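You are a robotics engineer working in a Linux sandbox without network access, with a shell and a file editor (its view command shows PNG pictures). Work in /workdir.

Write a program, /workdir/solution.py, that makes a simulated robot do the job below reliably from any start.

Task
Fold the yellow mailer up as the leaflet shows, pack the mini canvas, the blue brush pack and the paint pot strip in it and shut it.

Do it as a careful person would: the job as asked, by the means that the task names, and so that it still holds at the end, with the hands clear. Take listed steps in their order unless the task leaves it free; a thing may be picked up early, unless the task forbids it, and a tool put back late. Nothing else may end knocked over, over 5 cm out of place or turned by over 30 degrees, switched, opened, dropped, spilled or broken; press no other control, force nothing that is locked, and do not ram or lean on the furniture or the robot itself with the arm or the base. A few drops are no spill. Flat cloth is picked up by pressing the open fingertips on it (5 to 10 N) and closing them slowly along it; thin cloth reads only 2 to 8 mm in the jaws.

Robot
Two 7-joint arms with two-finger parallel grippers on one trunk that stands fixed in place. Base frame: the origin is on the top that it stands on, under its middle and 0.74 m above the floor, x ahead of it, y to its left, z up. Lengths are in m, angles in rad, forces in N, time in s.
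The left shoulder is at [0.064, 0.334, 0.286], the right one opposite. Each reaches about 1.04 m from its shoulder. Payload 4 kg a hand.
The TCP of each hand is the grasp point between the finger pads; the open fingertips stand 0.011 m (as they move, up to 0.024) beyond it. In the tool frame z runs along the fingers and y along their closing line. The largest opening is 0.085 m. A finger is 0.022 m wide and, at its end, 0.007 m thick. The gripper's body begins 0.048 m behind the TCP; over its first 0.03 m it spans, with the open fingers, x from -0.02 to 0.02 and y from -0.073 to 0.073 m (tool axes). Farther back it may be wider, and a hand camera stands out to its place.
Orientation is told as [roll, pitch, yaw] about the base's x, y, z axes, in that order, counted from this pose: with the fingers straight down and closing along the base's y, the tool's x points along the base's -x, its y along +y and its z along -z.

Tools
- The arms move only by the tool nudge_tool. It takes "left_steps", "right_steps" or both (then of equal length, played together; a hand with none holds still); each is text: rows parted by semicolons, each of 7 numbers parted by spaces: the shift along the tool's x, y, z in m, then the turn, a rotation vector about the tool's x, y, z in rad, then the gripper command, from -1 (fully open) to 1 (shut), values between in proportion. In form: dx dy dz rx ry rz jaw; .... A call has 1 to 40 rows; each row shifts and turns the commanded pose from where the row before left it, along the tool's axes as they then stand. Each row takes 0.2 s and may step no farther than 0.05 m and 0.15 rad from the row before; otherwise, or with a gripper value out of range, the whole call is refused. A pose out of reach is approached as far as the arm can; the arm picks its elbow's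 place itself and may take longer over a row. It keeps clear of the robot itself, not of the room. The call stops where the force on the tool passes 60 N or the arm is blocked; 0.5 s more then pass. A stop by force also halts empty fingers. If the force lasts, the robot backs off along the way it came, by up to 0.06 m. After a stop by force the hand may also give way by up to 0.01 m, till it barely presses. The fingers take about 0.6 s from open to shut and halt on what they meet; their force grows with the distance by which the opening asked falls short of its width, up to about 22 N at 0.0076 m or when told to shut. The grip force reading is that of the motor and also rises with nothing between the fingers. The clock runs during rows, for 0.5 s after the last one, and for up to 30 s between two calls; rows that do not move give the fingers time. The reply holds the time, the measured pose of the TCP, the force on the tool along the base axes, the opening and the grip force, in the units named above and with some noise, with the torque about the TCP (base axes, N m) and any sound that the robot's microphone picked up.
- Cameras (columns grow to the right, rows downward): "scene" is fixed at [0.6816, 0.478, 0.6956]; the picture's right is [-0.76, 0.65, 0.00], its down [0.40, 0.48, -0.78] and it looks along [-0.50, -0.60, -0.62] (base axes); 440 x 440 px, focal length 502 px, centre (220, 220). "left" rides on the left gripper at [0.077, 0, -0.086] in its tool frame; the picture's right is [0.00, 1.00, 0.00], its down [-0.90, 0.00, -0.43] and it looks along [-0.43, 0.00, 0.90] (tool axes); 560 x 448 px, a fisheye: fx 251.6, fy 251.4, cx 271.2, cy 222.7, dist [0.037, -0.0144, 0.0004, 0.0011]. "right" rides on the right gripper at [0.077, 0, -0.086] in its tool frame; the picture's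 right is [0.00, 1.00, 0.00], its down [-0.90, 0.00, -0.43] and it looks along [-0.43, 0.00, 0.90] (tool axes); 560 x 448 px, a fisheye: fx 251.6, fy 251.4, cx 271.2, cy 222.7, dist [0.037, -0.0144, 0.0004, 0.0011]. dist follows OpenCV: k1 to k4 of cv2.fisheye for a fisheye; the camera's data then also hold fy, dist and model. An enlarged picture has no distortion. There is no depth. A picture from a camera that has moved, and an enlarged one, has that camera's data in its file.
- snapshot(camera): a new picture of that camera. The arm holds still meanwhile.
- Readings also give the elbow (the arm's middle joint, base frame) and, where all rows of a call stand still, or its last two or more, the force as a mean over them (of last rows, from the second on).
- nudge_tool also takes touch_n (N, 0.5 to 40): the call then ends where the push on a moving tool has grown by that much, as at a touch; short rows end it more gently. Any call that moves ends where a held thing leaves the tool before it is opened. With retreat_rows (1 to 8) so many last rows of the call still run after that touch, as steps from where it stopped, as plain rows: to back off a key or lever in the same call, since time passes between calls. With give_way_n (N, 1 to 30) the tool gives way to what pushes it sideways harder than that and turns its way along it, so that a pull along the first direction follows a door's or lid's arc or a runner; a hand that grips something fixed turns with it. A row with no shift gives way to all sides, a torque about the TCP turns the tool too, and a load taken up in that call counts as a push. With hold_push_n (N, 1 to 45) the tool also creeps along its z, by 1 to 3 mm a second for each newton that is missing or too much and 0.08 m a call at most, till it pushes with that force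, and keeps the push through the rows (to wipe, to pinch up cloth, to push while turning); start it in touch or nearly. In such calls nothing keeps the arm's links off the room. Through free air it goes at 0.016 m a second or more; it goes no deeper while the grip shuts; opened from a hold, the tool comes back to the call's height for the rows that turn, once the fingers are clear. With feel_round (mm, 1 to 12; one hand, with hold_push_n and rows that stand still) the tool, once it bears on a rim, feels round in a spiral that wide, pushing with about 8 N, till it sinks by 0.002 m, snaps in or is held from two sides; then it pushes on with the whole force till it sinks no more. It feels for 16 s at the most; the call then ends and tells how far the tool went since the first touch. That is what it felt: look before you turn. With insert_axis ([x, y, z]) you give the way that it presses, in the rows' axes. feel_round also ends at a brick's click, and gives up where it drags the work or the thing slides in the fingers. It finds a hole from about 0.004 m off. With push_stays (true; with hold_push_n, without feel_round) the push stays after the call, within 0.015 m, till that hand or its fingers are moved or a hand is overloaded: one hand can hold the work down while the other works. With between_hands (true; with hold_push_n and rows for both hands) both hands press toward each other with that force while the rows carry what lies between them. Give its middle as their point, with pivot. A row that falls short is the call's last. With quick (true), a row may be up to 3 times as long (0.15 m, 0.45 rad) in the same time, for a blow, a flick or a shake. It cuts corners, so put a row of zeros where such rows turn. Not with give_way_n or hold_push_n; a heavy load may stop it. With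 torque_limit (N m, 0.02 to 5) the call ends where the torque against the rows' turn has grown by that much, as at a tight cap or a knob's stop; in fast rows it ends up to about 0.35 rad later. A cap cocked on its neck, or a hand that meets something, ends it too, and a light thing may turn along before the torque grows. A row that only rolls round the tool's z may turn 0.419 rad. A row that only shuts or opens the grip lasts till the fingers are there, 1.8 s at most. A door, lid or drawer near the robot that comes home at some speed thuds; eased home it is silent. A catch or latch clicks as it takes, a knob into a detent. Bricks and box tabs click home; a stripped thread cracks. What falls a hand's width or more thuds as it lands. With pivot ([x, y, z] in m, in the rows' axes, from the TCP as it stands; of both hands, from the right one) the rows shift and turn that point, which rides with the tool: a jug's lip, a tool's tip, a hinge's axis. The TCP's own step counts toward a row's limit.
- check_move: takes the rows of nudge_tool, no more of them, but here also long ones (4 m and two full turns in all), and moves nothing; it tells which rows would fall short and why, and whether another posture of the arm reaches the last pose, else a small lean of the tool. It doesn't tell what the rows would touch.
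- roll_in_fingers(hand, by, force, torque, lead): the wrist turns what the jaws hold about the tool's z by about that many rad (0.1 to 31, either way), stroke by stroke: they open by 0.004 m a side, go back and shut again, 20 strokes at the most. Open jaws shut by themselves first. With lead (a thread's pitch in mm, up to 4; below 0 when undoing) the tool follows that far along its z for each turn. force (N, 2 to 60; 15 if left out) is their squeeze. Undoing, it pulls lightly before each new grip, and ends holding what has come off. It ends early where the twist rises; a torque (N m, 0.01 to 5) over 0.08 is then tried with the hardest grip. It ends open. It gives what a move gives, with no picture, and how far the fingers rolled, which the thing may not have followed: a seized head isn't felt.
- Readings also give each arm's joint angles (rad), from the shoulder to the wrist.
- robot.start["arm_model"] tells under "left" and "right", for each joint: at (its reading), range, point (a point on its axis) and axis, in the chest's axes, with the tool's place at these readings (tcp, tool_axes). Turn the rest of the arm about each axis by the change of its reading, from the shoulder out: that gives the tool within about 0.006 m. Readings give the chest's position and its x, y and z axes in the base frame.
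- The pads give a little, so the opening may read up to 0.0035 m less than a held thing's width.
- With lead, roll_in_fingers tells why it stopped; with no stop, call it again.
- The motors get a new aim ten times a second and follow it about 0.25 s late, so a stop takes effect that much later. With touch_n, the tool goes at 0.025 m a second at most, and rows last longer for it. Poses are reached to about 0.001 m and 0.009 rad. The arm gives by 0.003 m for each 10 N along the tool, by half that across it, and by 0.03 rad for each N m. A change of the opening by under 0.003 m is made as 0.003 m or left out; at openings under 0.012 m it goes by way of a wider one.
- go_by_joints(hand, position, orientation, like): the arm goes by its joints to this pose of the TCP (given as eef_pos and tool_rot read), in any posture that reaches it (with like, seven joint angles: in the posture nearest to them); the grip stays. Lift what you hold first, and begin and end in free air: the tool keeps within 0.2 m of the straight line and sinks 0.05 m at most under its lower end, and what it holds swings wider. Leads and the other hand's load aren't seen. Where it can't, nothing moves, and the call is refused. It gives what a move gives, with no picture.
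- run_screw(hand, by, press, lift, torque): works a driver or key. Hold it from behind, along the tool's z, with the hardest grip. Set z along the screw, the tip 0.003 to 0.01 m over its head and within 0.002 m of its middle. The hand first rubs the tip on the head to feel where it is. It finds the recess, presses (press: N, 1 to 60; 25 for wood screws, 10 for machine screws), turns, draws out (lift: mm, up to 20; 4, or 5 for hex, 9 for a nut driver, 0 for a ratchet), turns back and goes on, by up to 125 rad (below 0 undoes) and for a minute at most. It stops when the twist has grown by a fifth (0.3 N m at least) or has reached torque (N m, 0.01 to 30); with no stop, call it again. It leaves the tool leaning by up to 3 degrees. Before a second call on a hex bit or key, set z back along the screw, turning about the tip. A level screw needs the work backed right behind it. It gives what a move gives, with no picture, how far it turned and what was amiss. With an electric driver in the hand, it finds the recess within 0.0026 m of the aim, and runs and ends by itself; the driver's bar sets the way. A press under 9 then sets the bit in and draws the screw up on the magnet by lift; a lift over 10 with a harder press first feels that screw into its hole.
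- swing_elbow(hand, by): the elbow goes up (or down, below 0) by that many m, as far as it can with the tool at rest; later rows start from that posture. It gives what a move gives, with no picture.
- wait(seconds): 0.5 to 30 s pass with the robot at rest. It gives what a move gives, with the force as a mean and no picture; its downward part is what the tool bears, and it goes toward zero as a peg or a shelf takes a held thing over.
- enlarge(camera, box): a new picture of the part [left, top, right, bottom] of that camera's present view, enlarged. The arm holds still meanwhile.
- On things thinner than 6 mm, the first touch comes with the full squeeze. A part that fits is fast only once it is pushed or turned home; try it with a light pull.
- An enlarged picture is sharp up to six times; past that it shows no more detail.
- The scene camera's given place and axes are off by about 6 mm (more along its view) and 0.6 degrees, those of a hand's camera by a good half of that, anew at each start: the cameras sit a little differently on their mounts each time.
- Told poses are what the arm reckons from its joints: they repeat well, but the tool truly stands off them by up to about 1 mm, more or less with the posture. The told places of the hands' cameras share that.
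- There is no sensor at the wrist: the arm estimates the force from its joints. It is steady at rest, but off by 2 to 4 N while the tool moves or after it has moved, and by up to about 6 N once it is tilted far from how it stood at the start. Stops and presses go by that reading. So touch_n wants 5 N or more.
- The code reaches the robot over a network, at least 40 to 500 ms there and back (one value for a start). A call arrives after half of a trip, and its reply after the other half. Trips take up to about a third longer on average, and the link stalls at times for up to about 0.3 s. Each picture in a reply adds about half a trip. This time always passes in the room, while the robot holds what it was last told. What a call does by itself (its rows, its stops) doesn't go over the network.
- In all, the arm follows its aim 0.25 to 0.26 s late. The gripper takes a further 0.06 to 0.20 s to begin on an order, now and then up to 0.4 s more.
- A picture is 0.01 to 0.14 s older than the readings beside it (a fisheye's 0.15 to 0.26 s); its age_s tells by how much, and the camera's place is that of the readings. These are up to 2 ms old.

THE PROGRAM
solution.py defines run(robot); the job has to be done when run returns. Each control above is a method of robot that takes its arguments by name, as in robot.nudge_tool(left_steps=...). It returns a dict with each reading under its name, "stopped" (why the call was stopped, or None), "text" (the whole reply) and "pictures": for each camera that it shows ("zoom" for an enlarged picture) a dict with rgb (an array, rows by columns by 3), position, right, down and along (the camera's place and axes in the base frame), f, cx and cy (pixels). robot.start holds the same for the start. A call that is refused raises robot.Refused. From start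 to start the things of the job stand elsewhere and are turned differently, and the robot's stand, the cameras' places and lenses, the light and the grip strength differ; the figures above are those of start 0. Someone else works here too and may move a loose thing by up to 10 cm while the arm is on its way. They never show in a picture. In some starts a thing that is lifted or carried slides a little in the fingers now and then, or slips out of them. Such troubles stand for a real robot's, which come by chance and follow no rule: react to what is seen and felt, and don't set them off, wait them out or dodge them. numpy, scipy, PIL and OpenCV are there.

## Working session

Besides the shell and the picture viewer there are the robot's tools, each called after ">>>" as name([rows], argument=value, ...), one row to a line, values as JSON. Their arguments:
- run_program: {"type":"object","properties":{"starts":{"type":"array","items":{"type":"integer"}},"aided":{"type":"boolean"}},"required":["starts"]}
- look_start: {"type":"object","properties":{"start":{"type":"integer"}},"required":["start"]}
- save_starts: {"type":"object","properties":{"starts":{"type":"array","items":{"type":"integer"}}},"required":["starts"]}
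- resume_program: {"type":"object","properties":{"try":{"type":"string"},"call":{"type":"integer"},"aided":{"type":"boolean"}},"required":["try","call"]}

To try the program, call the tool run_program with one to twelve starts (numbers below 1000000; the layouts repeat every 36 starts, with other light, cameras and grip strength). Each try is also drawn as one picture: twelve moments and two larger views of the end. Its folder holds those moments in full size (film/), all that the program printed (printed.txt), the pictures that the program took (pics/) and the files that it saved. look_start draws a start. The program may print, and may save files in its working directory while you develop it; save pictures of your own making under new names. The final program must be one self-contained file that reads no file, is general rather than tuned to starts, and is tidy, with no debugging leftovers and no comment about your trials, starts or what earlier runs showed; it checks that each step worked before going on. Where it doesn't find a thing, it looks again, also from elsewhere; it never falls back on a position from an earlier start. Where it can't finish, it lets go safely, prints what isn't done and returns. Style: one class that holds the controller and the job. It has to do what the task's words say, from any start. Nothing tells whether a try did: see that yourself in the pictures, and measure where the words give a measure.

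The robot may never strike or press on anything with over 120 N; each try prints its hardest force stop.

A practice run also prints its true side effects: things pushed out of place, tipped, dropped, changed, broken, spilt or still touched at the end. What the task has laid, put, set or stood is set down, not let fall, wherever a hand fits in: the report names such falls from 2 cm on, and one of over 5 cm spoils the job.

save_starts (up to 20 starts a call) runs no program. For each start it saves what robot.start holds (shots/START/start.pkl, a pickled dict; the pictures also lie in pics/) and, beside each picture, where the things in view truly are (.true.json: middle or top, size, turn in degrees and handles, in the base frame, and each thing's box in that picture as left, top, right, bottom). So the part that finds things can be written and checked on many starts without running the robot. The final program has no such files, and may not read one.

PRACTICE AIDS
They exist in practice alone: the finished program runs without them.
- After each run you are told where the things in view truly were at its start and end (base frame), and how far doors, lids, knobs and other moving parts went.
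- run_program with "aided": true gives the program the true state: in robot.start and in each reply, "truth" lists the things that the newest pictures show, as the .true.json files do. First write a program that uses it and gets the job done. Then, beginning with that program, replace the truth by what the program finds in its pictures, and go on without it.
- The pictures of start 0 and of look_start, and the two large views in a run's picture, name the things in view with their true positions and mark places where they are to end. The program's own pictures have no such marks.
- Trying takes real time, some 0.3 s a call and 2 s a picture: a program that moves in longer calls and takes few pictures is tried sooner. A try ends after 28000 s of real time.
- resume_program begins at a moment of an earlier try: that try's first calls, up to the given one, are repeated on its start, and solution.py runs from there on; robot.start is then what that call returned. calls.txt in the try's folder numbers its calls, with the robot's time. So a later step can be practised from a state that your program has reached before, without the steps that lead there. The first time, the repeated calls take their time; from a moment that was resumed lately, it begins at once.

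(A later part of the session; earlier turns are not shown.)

>>> run_program(starts=[72,74,75,77,78,81,82,83,86,87,88,90], aided=true)

```text
start 72: the program ran to its end; ended at 237 s after 124 calls; force stops 0; side effects: none; picture: runs/057_start72/film.png
truly, at the start (base frame, m): yellow mailer middle [0.253, -0.16, 0.002], turned 97.0 degrees; mini canvas middle [0.065, 0.102, 0.008], turned 143.0 degrees; yellow mailer inside top [0.249, -0.16, 0.003], turned 97.0 degrees; blue brush pack middle [0.238, -0.532, 0.008], turned -179.0 degrees; paint pot strip middle [0.295, 0.196, 0.009], turned -57.0 degrees; yellow mailer left inner wall middle [0.281, -0.38, 0.002], turned to 0.0 degrees (shut 90.0, open 0.0); yellow mailer right front ear middle [0.336, -0.019, 0.002], turned to -0.0 degrees (shut 90.0, open 0.0); yellow mailer front wall middle [0.353, -0.147, 0.002], turned to 0.0 degrees (shut 90.0, open 0.0); yellow mailer left front ear middle [0.369, -0.275, 0.002], turned to -0.0 degrees (shut 90.0, open 0.0); yellow mailer left wall top middle [0.276, -0.34, 0.002], turned to 0.0 degrees (shut 90.0, open 0.0); yellow mailer left outer wall middle [0.271, -0.3, 0.002], turned to -0.0 degrees (shut 90.0, open 0.0); yellow mailer right outer wall middle [0.235, -0.02, 0.002], turned to -0.0 degrees (shut 90.0, open 0.0); yellow mailer right wall top middle [0.23, 0.021, 0.002], turned to 0.0 degrees (shut 90.0, open 0.0)
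truly, at the end (base frame, m): yellow mailer middle [0.372, -0.145, 0.002], turned 98.0 degrees; mini canvas middle [0.065, 0.102, 0.008], turned 143.0 degrees; yellow mailer inside top [0.368, -0.146, 0.003], turned 98.0 degrees; blue brush pack middle [0.238, -0.532, 0.008], turned -179.0 degrees; paint pot strip middle [0.32, 0.256, 0.009], turned 0.0 degrees; yellow mailer front wall middle [0.438, -0.136, 0.039], turned to 86.3 degrees (shut 90.0, open 0.0); yellow mailer back wall middle [0.271, -0.16, 0.002], turned to 0.0 degrees (shut 90.0, open 0.0); yellow mailer right front ear middle [0.426, -0.008, 0.037], turned to -12.3 degrees (shut 90.0, open 0.0); yellow mailer left front ear middle [0.462, -0.262, 0.037], turned to -12.3 degrees (shut 90.0, open 0.0); yellow mailer right back ear middle [0.255, -0.032, 0.002], turned to 0.2 degrees (shut 90.0, open 0.0); yellow mailer left back ear middle [0.291, -0.287, 0.002], turned to 0.2 degrees (shut 90.0, open 0.0); yellow mailer right outer wall middle [0.352, -0.006, 0.002], turned to 0.0 degrees (shut 90.0, open 0.0); yellow mailer left outer wall middle [0.392, -0.285, 0.002], turned to 0.0 degrees (shut 90.0, open 0.0); yellow mailer lid middle [0.173, -0.174, 0.002], turned to -0.0 degrees (shut 90.0, open 0.0); yellow mailer right wall top middle [0.347, 0.035, 0.002], turned to -0.0 degrees (shut 90.0, open 0.0); yellow mailer left wall top middle [0.398, -0.325, 0.002], turned to -0.0 degrees (shut 90.0, open 0.0)
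truly, parts that move: yellow mailer left inner wall turns from 90 (shut) to 0 (open) degrees: 0 at the start, 0 to 0 on the way, 0 at the end; yellow mailer right front ear turns from 90 (shut) to 0 (open) degrees: -0 at the start, -27.3 to -0 on the way, -12.3 at the end; yellow mailer front wall turns from 90 (shut) to 0 (open) degrees: 0 at the start, 0 to 146.4 on the way, 86.3 at the end; yellow mailer left front ear turns from 90 (shut) to 0 (open) degrees: -0 at the start, -27.3 to -0 on the way, -12.3 at the end; yellow mailer left wall top turns from 90 (shut) to 0 (open) degrees: 0 at the start, 0 to 0 on the way, -0 at the end; yellow mailer left outer wall turns from 90 (shut) to 0 (open) degrees: -0 at the start, -0 to -0 on the way, 0 at the end; yellow mailer right outer wall turns from 90 (shut) to 0 (open) degrees: -0 at the start, -0 to -0 on the way, 0 at the end; yellow mailer right wall top turns from 90 (shut) to 0 (open) degrees: 0 at the start, 0 to 0 on the way, -0 at the end

start 74: the program ran to its end; ended at 234 s after 110 calls; force stops 0; side effects: none; picture: runs/057_start74/film.png
truly, at the start (base frame, m): yellow mailer middle [0.272, -0.117, 0.002], turned 106.0 degrees; mini canvas middle [0.079, 0.137, 0.008], turned 119.0 degrees; yellow mailer inside top [0.268, -0.118, 0.003], turned 106.0 degrees; blue brush pack middle [0.281, -0.58, 0.008], turned 30.0 degrees; paint pot strip middle [0.34, 0.204, 0.009], turned -103.0 degrees; yellow mailer front wall middle [0.369, -0.09, 0.002], turned to 0.0 degrees (shut 90.0, open 0.0); yellow mailer right front ear middle [0.333, 0.034, 0.002], turned to -0.0 degrees (shut 90.0, open 0.0); yellow mailer left inner wall middle [0.332, -0.331, 0.002], turned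 to 0.0 degrees (shut 90.0, open 0.0); yellow mailer left front ear middle [0.403, -0.214, 0.002], turned to -0.0 degrees (shut 90.0, open 0.0); yellow mailer left wall top middle [0.321, -0.292, 0.002], turned to 0.0 degrees (shut 90.0, open 0.0); yellow mailer left outer wall middle [0.31, -0.253, 0.002], turned to -0.0 degrees (shut 90.0, open 0.0); yellow mailer right outer wall middle [0.233, 0.018, 0.002], turned to -0.0 degrees (shut 90.0, open 0.0); yellow mailer right wall top middle [0.222, 0.058, 0.002], turned to 0.0 degrees (shut 90.0, open 0.0); yellow mailer right inner wall middle [0.211, 0.096, 0.002], turned to 0.0 degrees (shut 90.0, open 0.0)
truly, at the end (base frame, m): yellow mailer middle [0.378, -0.14, 0.002], turned 108.0 degrees; mini canvas middle [0.079, 0.137, 0.008], turned 119.0 degrees; yellow mailer inside top [0.374, -0.141, 0.003], turned 108.0 degrees; blue brush pack middle [0.281, -0.58, 0.008], turned 30.0 degrees; paint pot strip middle [0.259, 0.256, 0.009], turned -135.0 degrees; yellow mailer front wall middle [0.441, -0.119, 0.039], turned to 86.1 degrees (shut 90.0, open 0.0); yellow mailer back wall middle [0.281, -0.171, 0.002], turned to 0.0 degrees (shut 90.0, open 0.0); yellow mailer right front ear middle [0.407, 0.005, 0.037], turned to -11.4 degrees (shut 90.0, open 0.0); yellow mailer left front ear middle [0.486, -0.239, 0.037], turned to -11.4 degrees (shut 90.0, open 0.0); yellow mailer right back ear middle [0.243, -0.048, 0.002], turned to 0.3 degrees (shut 90.0, open 0.0); yellow mailer left back ear middle [0.323, -0.293, 0.002], turned to 0.2 degrees (shut 90.0, open 0.0); yellow mailer right outer wall middle [0.334, -0.006, 0.002], turned to 0.0 degrees (shut 90.0, open 0.0); yellow mailer left outer wall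 middle [0.422, -0.274, 0.002], turned to 0.0 degrees (shut 90.0, open 0.0); yellow mailer lid middle [0.186, -0.202, 0.002], turned to -0.0 degrees (shut 90.0, open 0.0); yellow mailer right wall top middle [0.322, 0.033, 0.002], turned to -0.0 degrees (shut 90.0, open 0.0); yellow mailer left wall top middle [0.434, -0.313, 0.002], turned to -0.0 degrees (shut 90.0, open 0.0)
truly, parts that move: yellow mailer front wall turns from 90 (shut) to 0 (open) degrees: 0 at the start, 0 to 145.9 on the way, 86.1 at the end; yellow mailer right front ear turns from 90 (shut) to 0 (open) degrees: -0 at the start, -25.7 to -0 on the way, -11.4 at the end; yellow mailer left inner wall turns from 90 (shut) to 0 (open) degrees: 0 at the start, 0 to 0 on the way, 0 at the end; yellow mailer left front ear turns from 90 (shut) to 0 (open) degrees: -0 at the start, -25.7 to 0.1 on the way, -11.4 at the end; yellow mailer left wall top turns from 90 (shut) to 0 (open) degrees: 0 at the start, 0 to 0 on the way, -0 at the end; yellow mailer left outer wall turns from 90 (shut) to 0 (open) degrees: -0 at the start, -0 to -0 on the way, 0 at the end; yellow mailer right outer wall turns from 90 (shut) to 0 (open) degrees: -0 at the start, -0 to 0.1 on the way, 0 at the end; yellow mailer right wall top turns from 90 (shut) to 0 (open) degrees: 0 at the start, 0 to 0 on the way, -0 at the end

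start 75: the program ran to its end; ended at 270 s after 127 calls; force stops 0; side effects: none; picture: runs/057_start75/film.png
truly, at the start (base frame, m): yellow mailer middle [0.242, -0.097, 0.002], turned 121.0 degrees; mini canvas middle [0.134, 0.215, 0.008], turned -150.0 degrees; yellow mailer inside top [0.239, -0.099, 0.003], turned 121.0 degrees; blue brush pack middle [0.189, -0.602, 0.008], turned 57.0 degrees; paint pot strip middle [0.236, 0.23, 0.009], turned -94.0 degrees; yellow mailer front wall middle [0.329, -0.045, 0.002], turned to 0.0 degrees (shut 90.0, open 0.0); yellow mailer right front ear middle [0.262, 0.065, 0.002], turned to -0.0 degrees (shut 90.0, open 0.0); yellow mailer left inner wall middle [0.357, -0.287, 0.002], turned to 0.0 degrees (shut 90.0, open 0.0); yellow mailer left front ear middle [0.394, -0.156, 0.002], turned to -0.0 degrees (shut 90.0, open 0.0); yellow mailer left wall top middle [0.336, -0.253, 0.002], turned to 0.0 degrees (shut 90.0, open 0.0); yellow mailer left outer wall middle [0.315, -0.218, 0.002], turned to -0.0 degrees (shut 90.0, open 0.0); yellow mailer left back ear middle [0.223, -0.259, 0.002], turned to 0.0 degrees (shut 90.0, open 0.0); yellow mailer right outer wall middle [0.17, 0.024, 0.002], turned to -0.0 degrees (shut 90.0, open 0.0); yellow mailer right wall top middle [0.149, 0.059, 0.002], turned to 0.0 degrees (shut 90.0, open 0.0); yellow mailer left lid wing middle [0.131, -0.304, 0.002], turned to 0.0 degrees (shut 90.0, open 0.0); yellow mailer right inner wall middle [0.128, 0.093, 0.002], turned to 0.0 degrees (shut 90.0, open 0.0)
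truly, at the end (base frame, m): yellow mailer middle [0.375, -0.141, 0.002], turned 123.0 degrees; mini canvas middle [0.134, 0.215, 0.008], turned -150.0 degrees; yellow mailer inside top [0.372, -0.143, 0.003], turned 123.0 degrees; blue brush pack middle [0.189, -0.602, 0.008], turned 57.0 degrees; paint pot strip middle [0.236, 0.23, 0.009], turned -94.0 degrees; yellow mailer front wall middle [0.431, -0.105, 0.039], turned to 86.3 degrees (shut 90.0, open 0.0); yellow mailer back wall middle [0.29, -0.196, 0.002], turned to 0.0 degrees (shut 90.0, open 0.0); yellow mailer right front ear middle [0.366, 0.006, 0.037], turned to -12.0 degrees (shut 90.0, open 0.0); yellow mailer left front ear middle [0.506, -0.209, 0.037], turned to -12.0 degrees (shut 90.0, open 0.0); yellow mailer right back ear middle [0.221, -0.087, 0.002], turned to 0.2 degrees (shut 90.0, open 0.0); yellow mailer right outer wall middle [0.299, -0.022, 0.002], turned to 0.0 degrees (shut 90.0, open 0.0); yellow mailer left back ear middle [0.361, -0.303, 0.002], turned to 0.2 degrees (shut 90.0, open 0.0); yellow mailer left outer wall middle [0.452, -0.259, 0.002], turned to 0.0 degrees (shut 90.0, open 0.0); yellow mailer lid middle [0.206, -0.25, 0.002], turned to -0.0 degrees (shut 90.0, open 0.0); yellow mailer right wall top middle [0.277, 0.012, 0.002], turned to -0.0 degrees (shut 90.0, open 0.0); yellow mailer left wall top middle [0.474, -0.293, 0.002], turned to -0.0 degrees (shut 90.0, open 0.0)
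truly, parts that move: yellow mailer front wall turns from 90 (shut) to 0 (open) degrees: 0 at the start, 0 to 146.2 on the way, 86.3 at the end; yellow mailer right front ear turns from 90 (shut) to 0 (open) degrees: -0 at the start, -26.5 to -0 on the way, -12 at the end; yellow mailer left inner wall turns from 90 (shut) to 0 (open) degrees: 0 at the start, 0 to 0 on the way, 0 at the end; yellow mailer left front ear turns from 90 (shut) to 0 (open) degrees: -0 at the start, -26.5 to -0 on the way, -12 at the end; yellow mailer left wall top turns from 90 (shut) to 0 (open) degrees: 0 at the start, 0 to 0 on the way, -0 at the end; yellow mailer left outer wall turns from 90 (shut) to 0 (open) degrees: -0 at the start, -0 to 0.1 on the way, 0 at the end; yellow mailer left back ear turns from 90 (shut) to 0 (open) degrees: 0 at the start, 0 to 0.3 on the way, 0.2 at the end; yellow mailer right outer wall turns from 90 (shut) to 0 (open) degrees: -0 at the start, -0 to 0.2 on the way, 0 at the end

start 77: the program ran to its end; ended at 1061 s after 555 calls; force stops 0; side effects: none; picture: runs/057_start77/film.png
truly, at the start (base frame, m): yellow mailer middle [0.192, 0.169, 0.002], turned -92.0 degrees; mini canvas middle [0.23, -0.153, 0.008], turned -129.0 degrees; yellow mailer inside top [0.196, 0.169, 0.003], turned -92.0 degrees; blue brush pack middle [0.221, 0.527, 0.008], turned 21.0 degrees; paint pot strip middle [0.042, -0.153, 0.009], turned -147.0 degrees; leaflet middle [0.474, 0.593, 0.133], turned -101.0 degrees; yellow mailer right lid wing middle [0.389, 0.041, 0.002], turned to 0.0 degrees (shut 90.0, open 0.0); yellow mailer right back ear middle [0.287, 0.036, 0.002], turned to 0.0 degrees (shut 90.0, open 0.0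); yellow mailer lid middle [0.393, 0.161, 0.002], turned to -0.0 degrees (shut 90.0, open 0.0); yellow mailer back wall middle [0.294, 0.165, 0.002], turned to -0.0 degrees (shut 90.0, open 0.0); yellow mailer tuck flap middle [0.489, 0.158, 0.002], turned to -0.0 degrees (shut 90.0, open 0.0); yellow mailer right outer wall middle [0.187, 0.028, 0.002], turned to -0.0 degrees (shut 90.0, open 0.0); yellow mailer right wall top middle [0.185, -0.013, 0.002], turned to 0.0 degrees (shut 90.0, open 0.0); yellow mailer right inner wall middle [0.184, -0.053, 0.002], turned to 0.0 degrees (shut 90.0, open 0.0); yellow mailer left lid wing middle [0.398, 0.281, 0.002], turned to 0.0 degrees (shut 90.0, open 0.0); yellow mailer left back ear middle [0.297, 0.294, 0.002], turned to 0.0 degrees (shut 90.0, open 0.0)
truly, at the end (base frame, m): yellow mailer right wall top middle [0.297, -0.141, 0.076], turned to 91.3 degrees (shut 90.0, open 0.0); yellow mailer left wall top middle [0.295, -0.341, 0.076], turned to 91.2 degrees (shut 90.0, open 0.0); leaflet middle [0.463, -0.77, 0.133], turned -90.0 degrees; yellow mailer right outer wall middle [0.297, -0.137, 0.039], turned to 89.6 degrees (shut 90.0, open 0.0); yellow mailer right lid wing middle [0.296, -0.153, 0.046], turned to 97.7 degrees (shut 90.0, open 0.0); yellow mailer left outer wall middle [0.295, -0.344, 0.039], turned to 89.6 degrees (shut 90.0, open 0.0); yellow mailer right inner wall middle [0.297, -0.145, 0.039], turned to 88.1 degrees (shut 90.0, open 0.0); yellow mailer left lid wing middle [0.294, -0.329, 0.046], turned to 97.9 degrees (shut 90.0, open 0.0); yellow mailer left inner wall middle [0.295, -0.337, 0.039], turned to 88.3 degrees (shut 90.0, open 0.0); yellow mailer lid middle [0.296,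 -0.241, 0.074], turned to 91.1 degrees (shut 90.0, open 0.0); yellow mailer front wall middle [0.361, -0.242, 0.039], turned to 89.3 degrees (shut 90.0, open 0.0); canvas ledge middle [0.144, -0.685, 0.011], turned 180.0 degrees; yellow mailer back wall middle [0.233, -0.24, 0.039], turned to 91.0 degrees (shut 90.0, open 0.0); easel head rail middle [0.144, -0.76, 0.007], turned 0.0 degrees
truly, parts that move: yellow mailer right lid wing turns from 90 (shut) to 0 (open) degrees: 0 at the start, 0 to 169.3 on the way, 97.7 at the end; yellow mailer right back ear turns from 90 (shut) to 0 (open) degrees: 0 at the start, 0 to 164.1 on the way, 89.6 at the end; yellow mailer lid turns from 90 (shut) to 0 (open) degrees: -0 at the start, -55.2 to 91.1 on the way, 91.1 at the end; yellow mailer back wall turns from 90 (shut) to 0 (open) degrees: -0 at the start, -0.3 to 91 on the way, 91 at the end; yellow mailer tuck flap turns from 90 (shut) to 0 (open) degrees: -0 at the start, -0.4 to 111.8 on the way, 88.6 at the end; yellow mailer right outer wall turns from 90 (shut) to 0 (open) degrees: -0 at the start, -0 to 92.3 on the way, 89.6 at the end; yellow mailer right wall top turns from 90 (shut) to 0 (open) degrees: 0 at the start, 0 to 93 on the way, 91.3 at the end; yellow mailer right inner wall turns from 90 (shut) to 0 (open) degrees: 0 at the start, 0 to 108.8 on the way, 88.1 at the end

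start 78: the program ran to its end; ended at 8 s after 5 calls; force stops 0; side effects: none; picture: runs/057_start78/film.png
truly, at the start (base frame, m): yellow mailer middle [0.18, 0.148, 0.002], turned -115.0 degrees; mini canvas middle [0.085, -0.186, 0.008], turned -38.0 degrees; yellow mailer inside top [0.183, 0.147, 0.003], turned -115.0 degrees; blue brush pack middle [0.095, 0.701, 0.008], turned -152.0 degrees; paint pot strip middle [0.21, -0.188, 0.009], turned 110.0 degrees; leaflet middle [0.395, 0.644, 0.133], turned -103.0 degrees; yellow mailer tuck flap middle [0.45, 0.023, 0.002], turned to -0.0 degrees (shut 90.0, open 0.0); yellow mailer left lid wing middle [0.413, 0.173, 0.002], turned to 0.0 degrees (shut 90.0, open 0.0); yellow mailer lid middle [0.362, 0.064, 0.002], turned to -0.0 degrees (shut 90.0, open 0.0); yellow mailer back wall middle [0.272, 0.105, 0.002], turned to -0.0 degrees (shut 90.0, open 0.0); yellow mailer left back ear middle [0.325, 0.223, 0.002], turned to 0.0 degrees (shut 90.0, open 0.0); yellow mailer right lid wing middle [0.312, -0.046, 0.002], turned to 0.0 degrees (shut 90.0, open 0.0); yellow mailer right back ear middle [0.216, -0.011, 0.002], turned to 0.0 degrees (shut 90.0, open 0.0); yellow mailer left outer wall middle [0.239, 0.276, 0.002], turned to -0.0 degrees (shut 90.0, open 0.0); yellow mailer left inner wall middle [0.273, 0.35, 0.002], turned to 0.0 degrees (shut 90.0, open 0.0); yellow mailer left wall top middle [0.256, 0.313, 0.002], turned to 0.0 degrees (shut 90.0, open 0.0)
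truly, at the end (base frame, m): yellow mailer middle [0.18, 0.148, 0.002], turned -115.0 degrees; mini canvas middle [0.085, -0.186, 0.008], turned -38.0 degrees; yellow mailer inside top [0.183, 0.147, 0.003], turned -115.0 degrees; blue brush pack middle [0.095, 0.701, 0.008], turned -152.0 degrees; paint pot strip middle [0.21, -0.188, 0.009], turned 110.0 degrees; leaflet middle [0.395, 0.644, 0.133], turned -103.0 degrees; yellow mailer tuck flap middle [0.45, 0.023, 0.002], turned to -0.0 degrees (shut 90.0, open 0.0); yellow mailer right lid wing middle [0.312, -0.046, 0.002], turned to 0.0 degrees (shut 90.0, open 0.0); yellow mailer left inner wall middle [0.273, 0.35, 0.002], turned to 0.0 degrees (shut 90.0, open 0.0); yellow mailer lid middle [0.362, 0.064, 0.002], turned to -0.0 degrees (shut 90.0, open 0.0)
truly, parts that move: yellow mailer tuck flap turns from 90 (shut) to 0 (open) degrees: -0 at the start, -0 to -0 on the way, -0 at the end; yellow mailer left lid wing turns from 90 (shut) to 0 (open) degrees: 0 at the start, 0 to 0 on the way, 0 at the end; yellow mailer lid turns from 90 (shut) to 0 (open) degrees: -0 at the start, -0 to -0 on the way, -0 at the end; yellow mailer back wall turns from 90 (shut) to 0 (open) degrees: -0 at the start, -0 to -0 on the way, -0 at the end; yellow mailer left back ear turns from 90 (shut) to 0 (open) degrees: 0 at the start, 0 to 0 on the way, 0 at the end; yellow mailer right lid wing turns from 90 (shut) to 0 (open) degrees: 0 at the start, 0 to 0 on the way, 0 at the end; yellow mailer right back ear turns from 90 (shut) to 0 (open) degrees: 0 at the start, 0 to 0 on the way, 0 at the end; yellow mailer left outer wall turns from 90 (shut) to 0 (open) degrees: -0 at the start, -0 to -0 on the way, -0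 at the end

start 81: the program ran to its end; ended at 299 s after 132 calls; force stops 0; side effects: none; picture: runs/057_start81/film.png
truly, at the start (base frame, m): yellow mailer middle [0.2, -0.123, 0.002], turned 115.0 degrees; mini canvas middle [0.199, 0.202, 0.008], turned 70.0 degrees; yellow mailer inside top [0.197, -0.125, 0.003], turned 115.0 degrees; blue brush pack middle [0.268, -0.564, 0.008], turned 125.0 degrees; paint pot strip middle [0.369, 0.169, 0.009], turned -100.0 degrees; yellow mailer front wall middle [0.292, -0.081, 0.002], turned to 0.0 degrees (shut 90.0, open 0.0); yellow mailer left inner wall middle [0.293, -0.325, 0.002], turned to 0.0 degrees (shut 90.0, open 0.0); yellow mailer right front ear middle [0.237, 0.036, 0.002], turned to -0.0 degrees (shut 90.0, open 0.0); yellow mailer left wall top middle [0.277, -0.288, 0.002], turned to 0.0 degrees (shut 90.0, open 0.0); yellow mailer left front ear middle [0.345, -0.198, 0.002], turned to -0.0 degrees (shut 90.0, open 0.0); yellow mailer left outer wall middle [0.259, -0.251, 0.002], turned to -0.0 degrees (shut 90.0, open 0.0); yellow mailer right outer wall middle [0.141, 0.005, 0.002], turned to -0.0 degrees (shut 90.0, open 0.0); yellow mailer right wall top middle [0.124, 0.042, 0.002], turned to 0.0 degrees (shut 90.0, open 0.0); yellow mailer left back ear middle [0.163, -0.282, 0.002], turned to 0.0 degrees (shut 90.0, open 0.0); yellow mailer right inner wall middle [0.107, 0.078, 0.002], turned to 0.0 degrees (shut 90.0, open 0.0)
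truly, at the end (base frame, m): yellow mailer middle [0.377, -0.14, 0.002], turned 116.0 degrees; mini canvas middle [0.199, 0.202, 0.008], turned 70.0 degrees; yellow mailer inside top [0.374, -0.142, 0.003], turned 116.0 degrees; blue brush pack middle [0.268, -0.564, 0.008], turned 125.0 degrees; paint pot strip middle [0.34, 0.236, 0.009], turned -135.0 degrees; yellow mailer front wall middle [0.437, -0.112, 0.039], turned to 86.3 degrees (shut 90.0, open 0.0); yellow mailer back wall middle [0.286, -0.184, 0.002], turned to 0.0 degrees (shut 90.0, open 0.0); yellow mailer right front ear middle [0.387, 0.006, 0.037], turned to -11.7 degrees (shut 90.0, open 0.0); yellow mailer left front ear middle [0.498, -0.225, 0.037], turned to -11.7 degrees (shut 90.0, open 0.0); yellow mailer right back ear middle [0.231, -0.067, 0.002], turned to 0.3 degrees (shut 90.0, open 0.0); yellow mailer left back ear middle [0.343, -0.3, 0.002], turned to 0.2 degrees (shut 90.0, open 0.0); yellow mailer right outer wall middle [0.317, -0.013, 0.002], turned to 0.0 degrees (shut 90.0, open 0.0); yellow mailer left outer wall middle [0.438, -0.268, 0.002], turned to 0.0 degrees (shut 90.0, open 0.0); yellow mailer lid middle [0.196, -0.227, 0.002], turned to -0.0 degrees (shut 90.0, open 0.0); yellow mailer right wall top middle [0.299, 0.024, 0.002], turned to 0.0 degrees (shut 90.0, open 0.0); yellow mailer left wall top middle [0.456, -0.305, 0.002], turned to -0.0 degrees (shut 90.0, open 0.0)
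truly, parts that move: yellow mailer front wall turns from 90 (shut) to 0 (open) degrees: 0 at the start, 0 to 146 on the way, 86.3 at the end; yellow mailer left inner wall turns from 90 (shut) to 0 (open) degrees: 0 at the start, 0 to 0 on the way, 0 at the end; yellow mailer right front ear turns from 90 (shut) to 0 (open) degrees: -0 at the start, -26 to -0 on the way, -11.7 at the end; yellow mailer left wall top turns from 90 (shut) to 0 (open) degrees: 0 at the start, 0 to 0 on the way, -0 at the end; yellow mailer left front ear turns from 90 (shut) to 0 (open) degrees: -0 at the start, -26 to -0 on the way, -11.7 at the end; yellow mailer left outer wall turns from 90 (shut) to 0 (open) degrees: -0 at the start, -0 to -0 on the way, 0 at the end; yellow mailer right outer wall turns from 90 (shut) to 0 (open) degrees: -0 at the start, -0 to 0.1 on the way, 0 at the end; yellow mailer right wall top turns from 90 (shut) to 0 (open) degrees: 0 at the start, 0 to 0 on the way, 0 at the end

start 82: the program ran to its end; ended at 1003 s after 459 calls; force stops 0; side effects: none; picture: runs/057_start82/film.png
truly, at the start (base frame, m): yellow mailer middle [0.194, -0.247, 0.002], turned 87.0 degrees; mini canvas middle [0.101, 0.191, 0.008], turned 57.0 degrees; yellow mailer inside top [0.19, -0.246, 0.003], turned 87.0 degrees; blue brush pack middle [0.266, -0.667, 0.008], turned 23.0 degrees; paint pot strip middle [0.351, 0.039, 0.009], turned 76.0 degrees; yellow mailer right front ear middle [0.301, -0.123, 0.002], turned to -0.0 degrees (shut 90.0, open 0.0); yellow mailer left front ear middle [0.286, -0.381, 0.002], turned to -0.0 degrees (shut 90.0, open 0.0); yellow mailer front wall middle [0.295, -0.252, 0.002], turned to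 0.0 degrees (shut 90.0, open 0.0); yellow mailer right wall top middle [0.204, -0.065, 0.002], turned to 0.0 degrees (shut 90.0, open 0.0); yellow mailer right outer wall middle [0.201, -0.106, 0.002], turned to -0.0 degrees (shut 90.0, open 0.0); yellow mailer right inner wall middle [0.206, -0.025, 0.002], turned to 0.0 degrees (shut 90.0, open 0.0); yellow mailer left wall top middle [0.183, -0.428, 0.002], turned to 0.0 degrees (shut 90.0, open 0.0); yellow mailer left inner wall middle [0.181, -0.468, 0.002], turned to 0.0 degrees (shut 90.0, open 0.0); yellow mailer left outer wall middle [0.186, -0.387, 0.002], turned to -0.0 degrees (shut 90.0, open 0.0)
truly, at the end (base frame, m): yellow mailer middle [0.294, -0.241, 0.002], turned 91.0 degrees; yellow mailer left wall top middle [0.296, -0.341, 0.077], turned to 89.8 degrees (shut 90.0, open 0.0); yellow mailer right wall top middle [0.292, -0.141, 0.077], turned to 90.1 degrees (shut 90.0, open 0.0); yellow mailer left outer wall middle [0.296, -0.344, 0.039], turned to 89.6 degrees (shut 90.0, open 0.0); yellow mailer right outer wall middle [0.292, -0.137, 0.039], turned to 89.7 degrees (shut 90.0, open 0.0); yellow mailer left inner wall middle [0.295, -0.337, 0.04], turned to 89.7 degrees (shut 90.0, open 0.0); yellow mailer left lid wing middle [0.294, -0.328, 0.046], turned to 99.5 degrees (shut 90.0, open 0.0); yellow mailer right inner wall middle [0.292, -0.144, 0.04], turned to 89.3 degrees (shut 90.0, open 0.0); yellow mailer right lid wing middle [0.291, -0.153, 0.046], turned to 99.1 degrees (shut 90.0, open 0.0); yellow mailer lid middle [0.294, -0.241, 0.074], turned to 91.1 degrees (shut 90.0, open 0.0); yellow mailer front wall middle [0.358, -0.24, 0.039], turned to 89.3 degrees (shut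 90.0, open 0.0); yellow mailer tuck flap middle [0.355, -0.24, 0.038], turned to 88.6 degrees (shut 90.0, open 0.0); yellow mailer back wall middle [0.23, -0.242, 0.039], turned to 91.0 degrees (shut 90.0, open 0.0)
truly, parts that move: yellow mailer right front ear turns from 90 (shut) to 0 (open) degrees: -0 at the start, -26.2 to 156.6 on the way, 89.8 at the end; yellow mailer left front ear turns from 90 (shut) to 0 (open) degrees: -0 at the start, -26.2 to 157 on the way, 89.6 at the end; yellow mailer front wall turns from 90 (shut) to 0 (open) degrees: 0 at the start, 0 to 146 on the way, 89.3 at the end; yellow mailer right wall top turns from 90 (shut) to 0 (open) degrees: 0 at the start, 0 to 91.6 on the way, 90.1 at the end; yellow mailer right outer wall turns from 90 (shut) to 0 (open) degrees: -0 at the start, -0 to 91.1 on the way, 89.7 at the end; yellow mailer right inner wall turns from 90 (shut) to 0 (open) degrees: 0 at the start, 0 to 109.1 on the way, 89.3 at the end; yellow mailer left wall top turns from 90 (shut) to 0 (open) degrees: 0 at the start, 0 to 91.6 on the way, 89.8 at the end; yellow mailer left inner wall turns from 90 (shut) to 0 (open) degrees: 0 at the start, 0 to 110.9 on the way, 89.7 at the end

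start 83: the program ran to its end; ended at 1088 s after 481 calls; force stops 0; side effects: none; picture: runs/057_start83/film.png
truly, at the start (base frame, m): yellow mailer middle [0.224, -0.177, 0.002], turned 76.0 degrees; mini canvas middle [0.004, 0.137, 0.008], turned 43.0 degrees; yellow mailer inside top [0.22, -0.176, 0.003], turned 76.0 degrees; blue brush pack middle [0.22, -0.547, 0.008], turned -84.0 degrees; paint pot strip middle [0.282, 0.199, 0.009], turned 174.0 degrees; yellow mailer right front ear middle [0.352, -0.076, 0.002], turned to -0.0 degrees (shut 90.0, open 0.0); yellow mailer left front ear middle [0.291, -0.326, 0.002], turned to -0.0 degrees (shut 90.0, open 0.0); yellow mailer front wall middle [0.323, -0.201, 0.002], turned to 0.0 degrees (shut 90.0, open 0.0); yellow mailer right inner wall middle [0.277, 0.039, 0.002], turned to 0.0 degrees (shut 90.0, open 0.0); yellow mailer right wall top middle [0.267, 0.0, 0.002], turned to 0.0 degrees (shut 90.0, open 0.0); yellow mailer right outer wall middle [0.258, -0.04, 0.002], turned to -0.0 degrees (shut 90.0, open 0.0)
truly, at the end (base frame, m): yellow mailer middle [0.289, -0.244, 0.002], turned 89.0 degrees; mini canvas middle [0.289, -0.241, 0.011], turned -1.0 degrees; blue brush pack middle [0.291, -0.243, 0.027], turned 89.0 degrees; paint pot strip middle [0.291, -0.242, 0.044], turned -91.0 degrees; yellow mailer tuck flap middle [0.361, -0.245, 0.134], turned to 54.7 degrees (shut 90.0, open 0.0); yellow mailer lid middle [0.278, -0.243, 0.111], turned to 55.0 degrees (shut 90.0, open 0.0); yellow mailer right lid wing middle [0.296, -0.156, 0.088], turned to 99.4 degrees (shut 90.0, open 0.0); yellow mailer right wall top middle [0.291, -0.143, 0.076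], turned to 91.8 degrees (shut 90.0, open 0.0); yellow mailer left lid wing middle [0.292, -0.332, 0.088], turned to 98.0 degrees (shut 90.0, open 0.0); yellow mailer left wall top middle [0.286, -0.344, 0.077], turned to 90.9 degrees (shut 90.0, open 0.0); yellow mailer right outer wall middle [0.291, -0.14, 0.039], turned to 89.7 degrees (shut 90.0, open 0.0); yellow mailer front wall middle [0.352, -0.245, 0.039], turned to 90.9 degrees (shut 90.0, open 0.0); yellow mailer left inner wall middle [0.286, -0.34, 0.039], turned to 88.6 degrees (shut 90.0, open 0.0); yellow mailer left outer wall middle [0.286, -0.347, 0.039], turned to 89.7 degrees (shut 90.0, open 0.0); yellow mailer back wall middle [0.226, -0.242, 0.039], turned to 91.0 degrees (shut 90.0, open 0.0)
truly, parts that move: yellow mailer right front ear turns from 90 (shut) to 0 (open) degrees: -0 at the start, -27.9 to 156.1 on the way, 89.6 at the end; yellow mailer left front ear turns from 90 (shut) to 0 (open) degrees: -0 at the start, -27.9 to 156.6 on the way, 89.6 at the end; yellow mailer front wall turns from 90 (shut) to 0 (open) degrees: 0 at the start, 0 to 147 on the way, 90.9 at the end; yellow mailer right inner wall turns from 90 (shut) to 0 (open) degrees: 0 at the start, 0 to 110.5 on the way, 87.4 at the end; yellow mailer right wall top turns from 90 (shut) to 0 (open) degrees: 0 at the start, 0 to 92.9 on the way, 91.8 at the end; yellow mailer right outer wall turns from 90 (shut) to 0 (open) degrees: -0 at the start, -0 to 90.4 on the way, 89.7 at the end; yellow mailer left inner wall turns from 90 (shut) to 0 (open) degrees: 0 at the start, 0 to 110.3 on the way, 88.6 at the end; yellow mailer left wall top turns from 90 (shut) to 0 (open) degrees: 0 at the start, 0 to 93.2 on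 the way, 90.9 at the end

start 86: the program ran to its end; ended at 935 s after 504 calls; force stops 0; side effects: none; picture: runs/057_start86/film.png
truly, at the start (base frame, m): yellow mailer middle [0.24, -0.033, 0.002], turned -65.0 degrees; mini canvas middle [0.186, -0.299, 0.008], turned 80.0 degrees; yellow mailer inside top [0.243, -0.031, 0.003], turned -65.0 degrees; blue brush pack middle [0.17, 0.425, 0.008], turned 23.0 degrees; paint pot strip middle [0.027, -0.161, 0.009], turned 86.0 degrees; yellow mailer lid middle [0.422, 0.053, 0.002], turned to -0.0 degrees (shut 90.0, open 0.0); yellow mailer tuck flap middle [0.509, 0.095, 0.002], turned to -0.0 degrees (shut 90.0, open 0.0); yellow mailer right inner wall middle [0.335, -0.234, 0.002], turned to 0.0 degrees (shut 90.0, open 0.0); yellow mailer left lid wing middle [0.371, 0.162, 0.002], turned to 0.0 degrees (shut 90.0, open 0.0); yellow mailer right wall top middle [0.317, -0.197, 0.002], turned to 0.0 degrees (shut 90.0, open 0.0); yellow mailer back wall middle [0.332, 0.011, 0.002], turned to -0.0 degrees (shut 90.0, open 0.0); yellow mailer right lid wing middle [0.473, -0.055, 0.002], turned to 0.0 degrees (shut 90.0, open 0.0); yellow mailer right back ear middle [0.385, -0.106, 0.002], turned to 0.0 degrees (shut 90.0, open 0.0); yellow mailer right outer wall middle [0.3, -0.16, 0.002], turned to -0.0 degrees (shut 90.0, open 0.0); yellow mailer left back ear middle [0.275, 0.127, 0.002], turned to 0.0 degrees (shut 90.0, open 0.0); yellow mailer right front ear middle [0.204, -0.192, 0.002], turned to -0.0 degrees (shut 90.0, open 0.0)
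truly, at the end (base frame, m): yellow mailer left wall top middle [0.305, -0.343, 0.077], turned to 88.1 degrees (shut 90.0, open 0.0); yellow mailer right wall top middle [0.297, -0.143, 0.077], turned to 89.7 degrees (shut 90.0, open 0.0); yellow mailer left outer wall middle [0.305, -0.347, 0.039], turned to 89.6 degrees (shut 90.0, open 0.0); yellow mailer right outer wall middle [0.296, -0.14, 0.039], turned to 89.6 degrees (shut 90.0, open 0.0); yellow mailer left lid wing middle [0.303, -0.332, 0.047], turned to 96.6 degrees (shut 90.0, open 0.0); yellow mailer left inner wall middle [0.304, -0.34, 0.04], turned to 91.4 degrees (shut 90.0, open 0.0); yellow mailer right lid wing middle [0.296, -0.155, 0.047], turned to 96.9 degrees (shut 90.0, open 0.0); yellow mailer right inner wall middle [0.297, -0.147, 0.04], turned to 89.7 degrees (shut 90.0, open 0.0); yellow mailer lid middle [0.3, -0.243, 0.075], turned to 90.6 degrees (shut 90.0, open 0.0); yellow mailer front wall middle [0.365, -0.241, 0.039], turned to 89.3 degrees (shut 90.0, open 0.0); yellow mailer tuck flap middle [0.362, -0.241, 0.039], turned to 89.1 degrees (shut 90.0, open 0.0); leaflet middle [0.463, -0.87, 0.133], turned -90.0 degrees; yellow mailer back wall middle [0.237, -0.246, 0.039], turned to 91.0 degrees (shut 90.0, open 0.0)
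truly, parts that move: yellow mailer lid turns from 90 (shut) to 0 (open) degrees: -0 at the start, -54.7 to 90.6 on the way, 90.6 at the end; yellow mailer tuck flap turns from 90 (shut) to 0 (open) degrees: -0 at the start, -1.3 to 111.7 on the way, 89.1 at the end; yellow mailer right inner wall turns from 90 (shut) to 0 (open) degrees: 0 at the start, 0 to 109.1 on the way, 89.7 at the end; yellow mailer left lid wing turns from 90 (shut) to 0 (open) degrees: 0 at the start, 0 to 168.8 on the way, 96.6 at the end; yellow mailer right wall top turns from 90 (shut) to 0 (open) degrees: 0 at the start, 0 to 90.5 on the way, 89.7 at the end; yellow mailer back wall turns from 90 (shut) to 0 (open) degrees: -0 at the start, -0.6 to 91 on the way, 91 at the end; yellow mailer right lid wing turns from 90 (shut) to 0 (open) degrees: 0 at the start, 0 to 168.6 on the way, 96.9 at the end; yellow mailer right back ear turns from 90 (shut) to 0 (open) degrees: 0 at the start, 0 to 162.5 on the way, 89.6 at the end

start 87: the program ran to its end; ended at 1034 s after 569 calls; force stops 0; side effects: none; picture: runs/057_start87/film.png
truly, at the start (base frame, m): yellow mailer middle [0.202, 0.144, 0.002], turned -83.0 degrees; mini canvas middle [0.257, -0.2, 0.008], turned -127.0 degrees; yellow mailer inside top [0.206, 0.145, 0.003], turned -83.0 degrees; blue brush pack middle [0.241, 0.53, 0.008], turned -34.0 degrees; paint pot strip middle [0.096, -0.164, 0.009], turned -74.0 degrees; leaflet middle [0.47, 0.588, 0.133], turned -91.0 degrees; yellow mailer right lid wing middle [0.417, 0.05, 0.002], turned to 0.0 degrees (shut 90.0, open 0.0); yellow mailer right back ear middle [0.318, 0.029, 0.002], turned to 0.0 degrees (shut 90.0, open 0.0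); yellow mailer lid middle [0.402, 0.17, 0.002], turned to -0.0 degrees (shut 90.0, open 0.0); yellow mailer back wall middle [0.303, 0.157, 0.002], turned to -0.0 degrees (shut 90.0, open 0.0); yellow mailer right outer wall middle [0.22, 0.004, 0.002], turned to -0.0 degrees (shut 90.0, open 0.0); yellow mailer right wall top middle [0.225, -0.036, 0.002], turned to 0.0 degrees (shut 90.0, open 0.0); yellow mailer tuck flap middle [0.497, 0.182, 0.002], turned to -0.0 degrees (shut 90.0, open 0.0); yellow mailer right inner wall middle [0.23, -0.076, 0.002], turned to 0.0 degrees (shut 90.0, open 0.0); yellow mailer left lid wing middle [0.387, 0.289, 0.002], turned to 0.0 degrees (shut 90.0, open 0.0); yellow mailer left back ear middle [0.285, 0.285, 0.002], turned to 0.0 degrees (shut 90.0, open 0.0)
truly, at the end (base frame, m): yellow mailer left wall top middle [0.301, -0.331, 0.077], turned to 89.9 degrees (shut 90.0, open 0.0); yellow mailer right wall top middle [0.298, -0.13, 0.077], turned to 89.4 degrees (shut 90.0, open 0.0); leaflet middle [0.463, -0.77, 0.133], turned -90.0 degrees; yellow mailer left outer wall middle [0.301, -0.334, 0.039], turned to 89.6 degrees (shut 90.0, open 0.0); yellow mailer right outer wall middle [0.298, -0.127, 0.039], turned to 89.6 degrees (shut 90.0, open 0.0); yellow mailer left lid wing middle [0.3, -0.32, 0.046], turned to 95.1 degrees (shut 90.0, open 0.0); yellow mailer left inner wall middle [0.301, -0.327, 0.04], turned to 89.5 degrees (shut 90.0, open 0.0); yellow mailer right inner wall middle [0.299, -0.134, 0.04], turned to 90.0 degrees (shut 90.0, open 0.0); yellow mailer right lid wing middle [0.298, -0.143, 0.046], turned to 98.7 degrees (shut 90.0, open 0.0); yellow mailer lid middle [0.3, -0.23, 0.074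], turned to 91.1 degrees (shut 90.0, open 0.0); yellow mailer front wall middle [0.364, -0.229, 0.039], turned to 89.3 degrees (shut 90.0, open 0.0); yellow mailer tuck flap middle [0.361, -0.229, 0.038], turned to 88.6 degrees (shut 90.0, open 0.0); canvas ledge middle [0.144, -0.685, 0.011], turned 180.0 degrees; yellow mailer back wall middle [0.237, -0.231, 0.039], turned to 91.0 degrees (shut 90.0, open 0.0)
truly, parts that move: yellow mailer right lid wing turns from 90 (shut) to 0 (open) degrees: 0 at the start, 0 to 172 on the way, 98.7 at the end; yellow mailer right back ear turns from 90 (shut) to 0 (open) degrees: 0 at the start, 0 to 162.7 on the way, 89.6 at the end; yellow mailer lid turns from 90 (shut) to 0 (open) degrees: -0 at the start, -55.3 to 91.1 on the way, 91.1 at the end; yellow mailer back wall turns from 90 (shut) to 0 (open) degrees: -0 at the start, -0.6 to 91 on the way, 91 at the end; yellow mailer right outer wall turns from 90 (shut) to 0 (open) degrees: -0 at the start, -0 to 91.2 on the way, 89.6 at the end; yellow mailer right wall top turns from 90 (shut) to 0 (open) degrees: 0 at the start, 0 to 90 on the way, 89.4 at the end; yellow mailer tuck flap turns from 90 (shut) to 0 (open) degrees: -0 at the start, -0.5 to 111.8 on the way, 88.6 at the end; yellow mailer right inner wall turns from 90 (shut) to 0 (open) degrees: 0 at the start, 0 to 109.7 on the way, 90 at the end

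start 88: the program ran to its end; ended at 947 s after 506 calls; force stops 0; side effects: none; picture: runs/057_start88/film.png
truly, at the start (base frame, m): yellow mailer middle [0.281, -0.274, 0.002], turned 65.0 degrees; mini canvas middle [0.209, 0.064, 0.008], turned 8.0 degrees; yellow mailer inside top [0.277, -0.272, 0.003], turned 65.0 degrees; blue brush pack middle [0.273, -0.678, 0.008], turned -42.0 degrees; paint pot strip middle [0.365, 0.2, 0.009], turned 38.0 degrees; yellow mailer left front ear middle [0.318, -0.433, 0.002], turned to -0.0 degrees (shut 90.0, open 0.0); yellow mailer front wall middle [0.373, -0.316, 0.002], turned to 0.0 degrees (shut 90.0, open 0.0); yellow mailer right front ear middle [0.426, -0.198, 0.002], turned to -0.0 degrees (shut 90.0, open 0.0); yellow mailer right inner wall middle [0.373, -0.072, 0.002], turned to 0.0 degrees (shut 90.0, open 0.0); yellow mailer right wall top middle [0.357, -0.108, 0.002], turned to 0.0 degrees (shut 90.0, open 0.0); yellow mailer left outer wall middle [0.222, -0.402, 0.002], turned to -0.0 degrees (shut 90.0, open 0.0); yellow mailer left wall top middle [0.205, -0.439, 0.002], turned to 0.0 degrees (shut 90.0, open 0.0); yellow mailer right outer wall middle [0.34, -0.146, 0.002], turned to -0.0 degrees (shut 90.0, open 0.0); yellow mailer left inner wall middle [0.188, -0.476, 0.002], turned to 0.0 degrees (shut 90.0, open 0.0); yellow mailer right back ear middle [0.243, -0.115, 0.002], turned to 0.0 degrees (shut 90.0, open 0.0); yellow mailer left back ear middle [0.136, -0.349, 0.002], turned to 0.0 degrees (shut 90.0, open 0.0)
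truly, at the end (base frame, m): yellow mailer middle [0.295, -0.241, 0.002], turned 91.0 degrees; yellow mailer right wall top middle [0.293, -0.14, 0.077], turned to 89.3 degrees (shut 90.0, open 0.0); yellow mailer left wall top middle [0.297, -0.341, 0.077], turned to 89.6 degrees (shut 90.0, open 0.0); yellow mailer left front ear middle [0.332, -0.34, 0.038], turned to 89.6 degrees (shut 90.0, open 0.0); yellow mailer right outer wall middle [0.293, -0.137, 0.039], turned to 89.6 degrees (shut 90.0, open 0.0); yellow mailer left outer wall middle [0.297, -0.344, 0.039], turned to 89.6 degrees (shut 90.0, open 0.0); yellow mailer right lid wing middle [0.292, -0.152, 0.046], turned to 97.6 degrees (shut 90.0, open 0.0); yellow mailer right inner wall middle [0.293, -0.144, 0.04], turned to 90.2 degrees (shut 90.0, open 0.0); yellow mailer left lid wing middle [0.295, -0.329, 0.046], turned to 97.3 degrees (shut 90.0, open 0.0); yellow mailer left inner wall middle [0.296, -0.337, 0.04], turned to 89.8 degrees (shut 90.0, open 0.0); yellow mailer lid middle [0.294, -0.241, 0.074], turned to 91.2 degrees (shut 90.0, open 0.0); yellow mailer front wall middle [0.359, -0.239, 0.039], turned to 89.4 degrees (shut 90.0, open 0.0); yellow mailer tuck flap middle [0.356, -0.24, 0.038], turned to 88.4 degrees (shut 90.0, open 0.0); yellow mailer back wall middle [0.231, -0.242, 0.039], turned to 90.9 degrees (shut 90.0, open 0.0)
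truly, parts that move: yellow mailer left front ear turns from 90 (shut) to 0 (open) degrees: -0 at the start, -27.8 to 156.8 on the way, 89.6 at the end; yellow mailer front wall turns from 90 (shut) to 0 (open) degrees: 0 at the start, 0 to 146.6 on the way, 89.4 at the end; yellow mailer right front ear turns from 90 (shut) to 0 (open) degrees: -0 at the start, -27.8 to 155.5 on the way, 89.6 at the end; yellow mailer right inner wall turns from 90 (shut) to 0 (open) degrees: 0 at the start, 0 to 108 on the way, 90.2 at the end; yellow mailer right wall top turns from 90 (shut) to 0 (open) degrees: 0 at the start, -0.1 to 89.7 on the way, 89.3 at the end; yellow mailer left outer wall turns from 90 (shut) to 0 (open) degrees: -0 at the start, -0 to 90.3 on the way, 89.6 at the end; yellow mailer left wall top turns from 90 (shut) to 0 (open) degrees: 0 at the start, 0 to 91.1 on the way, 89.6 at the end; yellow mailer right outer wall turns from 90 (shut) to 0 (open) degrees: -0 at the start, -0 to 90.3 on the way, 89.6 at the end

start 90: the program ran to its end; ended at 278 s after 138 calls; force stops 0; side effects: none; picture: runs/057_start90/film.png
truly, at the start (base frame, m): yellow mailer middle [0.214, -0.145, 0.002], turned 100.0 degrees; mini canvas middle [0.014, 0.2, 0.008], turned -51.0 degrees; yellow mailer inside top [0.21, -0.145, 0.003], turned 100.0 degrees; blue brush pack middle [0.266, -0.554, 0.008], turned 155.0 degrees; paint pot strip middle [0.281, 0.181, 0.009], turned 167.0 degrees; yellow mailer left inner wall middle [0.252, -0.363, 0.002], turned to 0.0 degrees (shut 90.0, open 0.0); yellow mailer left wall top middle [0.245, -0.324, 0.002], turned to 0.0 degrees (shut 90.0, open 0.0); yellow mailer left front ear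 middle [0.335, -0.255, 0.002], turned to -0.0 degrees (shut 90.0, open 0.0); yellow mailer left outer wall middle [0.238, -0.283, 0.002], turned to -0.0 degrees (shut 90.0, open 0.0); yellow mailer right front ear middle [0.291, -0.001, 0.002], turned to -0.0 degrees (shut 90.0, open 0.0); yellow mailer front wall middle [0.314, -0.127, 0.002], turned to 0.0 degrees (shut 90.0, open 0.0); yellow mailer left back ear middle [0.137, -0.289, 0.002], turned to 0.0 degrees (shut 90.0, open 0.0)
truly, at the end (base frame, m): yellow mailer middle [0.38, -0.145, 0.002], turned 100.0 degrees; mini canvas middle [0.014, 0.2, 0.008], turned -51.0 degrees; yellow mailer inside top [0.376, -0.146, 0.003], turned 100.0 degrees; blue brush pack middle [0.266, -0.554, 0.008], turned 155.0 degrees; paint pot strip middle [0.252, 0.189, 0.009], turned 45.0 degrees; yellow mailer front wall middle [0.445, -0.133, 0.039], turned to 86.4 degrees (shut 90.0, open 0.0); yellow mailer back wall middle [0.28, -0.163, 0.002], turned to 0.0 degrees (shut 90.0, open 0.0); yellow mailer right front ear middle [0.428, -0.006, 0.037], turned to -12.5 degrees (shut 90.0, open 0.0); yellow mailer left front ear middle [0.474, -0.258, 0.037], turned to -12.5 degrees (shut 90.0, open 0.0); yellow mailer right back ear middle [0.258, -0.036, 0.002], turned to 0.3 degrees (shut 90.0, open 0.0); yellow mailer left back ear middle [0.304, -0.29, 0.002], turned to 0.2 degrees (shut 90.0, open 0.0); yellow mailer right outer wall middle [0.354, -0.006, 0.002], turned to 0.0 degrees (shut 90.0, open 0.0); yellow mailer left outer wall middle [0.405, -0.284, 0.002], turned to 0.0 degrees (shut 90.0, open 0.0); yellow mailer lid middle [0.181, -0.181, 0.002], turned to -0.0 degrees (shut 90.0, open 0.0); yellow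 mailer right wall top middle [0.347, 0.034, 0.002], turned to -0.0 degrees (shut 90.0, open 0.0); yellow mailer left wall top middle [0.412, -0.324, 0.002], turned to -0.0 degrees (shut 90.0, open 0.0)
truly, parts that move: yellow mailer left inner wall turns from 90 (shut) to 0 (open) degrees: 0 at the start, 0 to 0 on the way, 0 at the end; yellow mailer left wall top turns from 90 (shut) to 0 (open) degrees: 0 at the start, 0 to 0 on the way, -0 at the end; yellow mailer left front ear turns from 90 (shut) to 0 (open) degrees: -0 at the start, -27.8 to -0 on the way, -12.5 at the end; yellow mailer left outer wall turns from 90 (shut) to 0 (open) degrees: -0 at the start, -0 to -0 on the way, 0 at the end; yellow mailer right front ear turns from 90 (shut) to 0 (open) degrees: -0 at the start, -27.8 to -0 on the way, -12.5 at the end; yellow mailer front wall turns from 90 (shut) to 0 (open) degrees: 0 at the start, 0 to 146.6 on the way, 86.4 at the end; yellow mailer left back ear turns from 90 (shut) to 0 (open) degrees: 0 at the start, 0 to 0.3 on the way, 0.2 at the end; yellow mailer right inner wall turns from 90 (shut) to 0 (open) degrees: 0 at the start, 0 to 0 on the way, 0 at the end
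```

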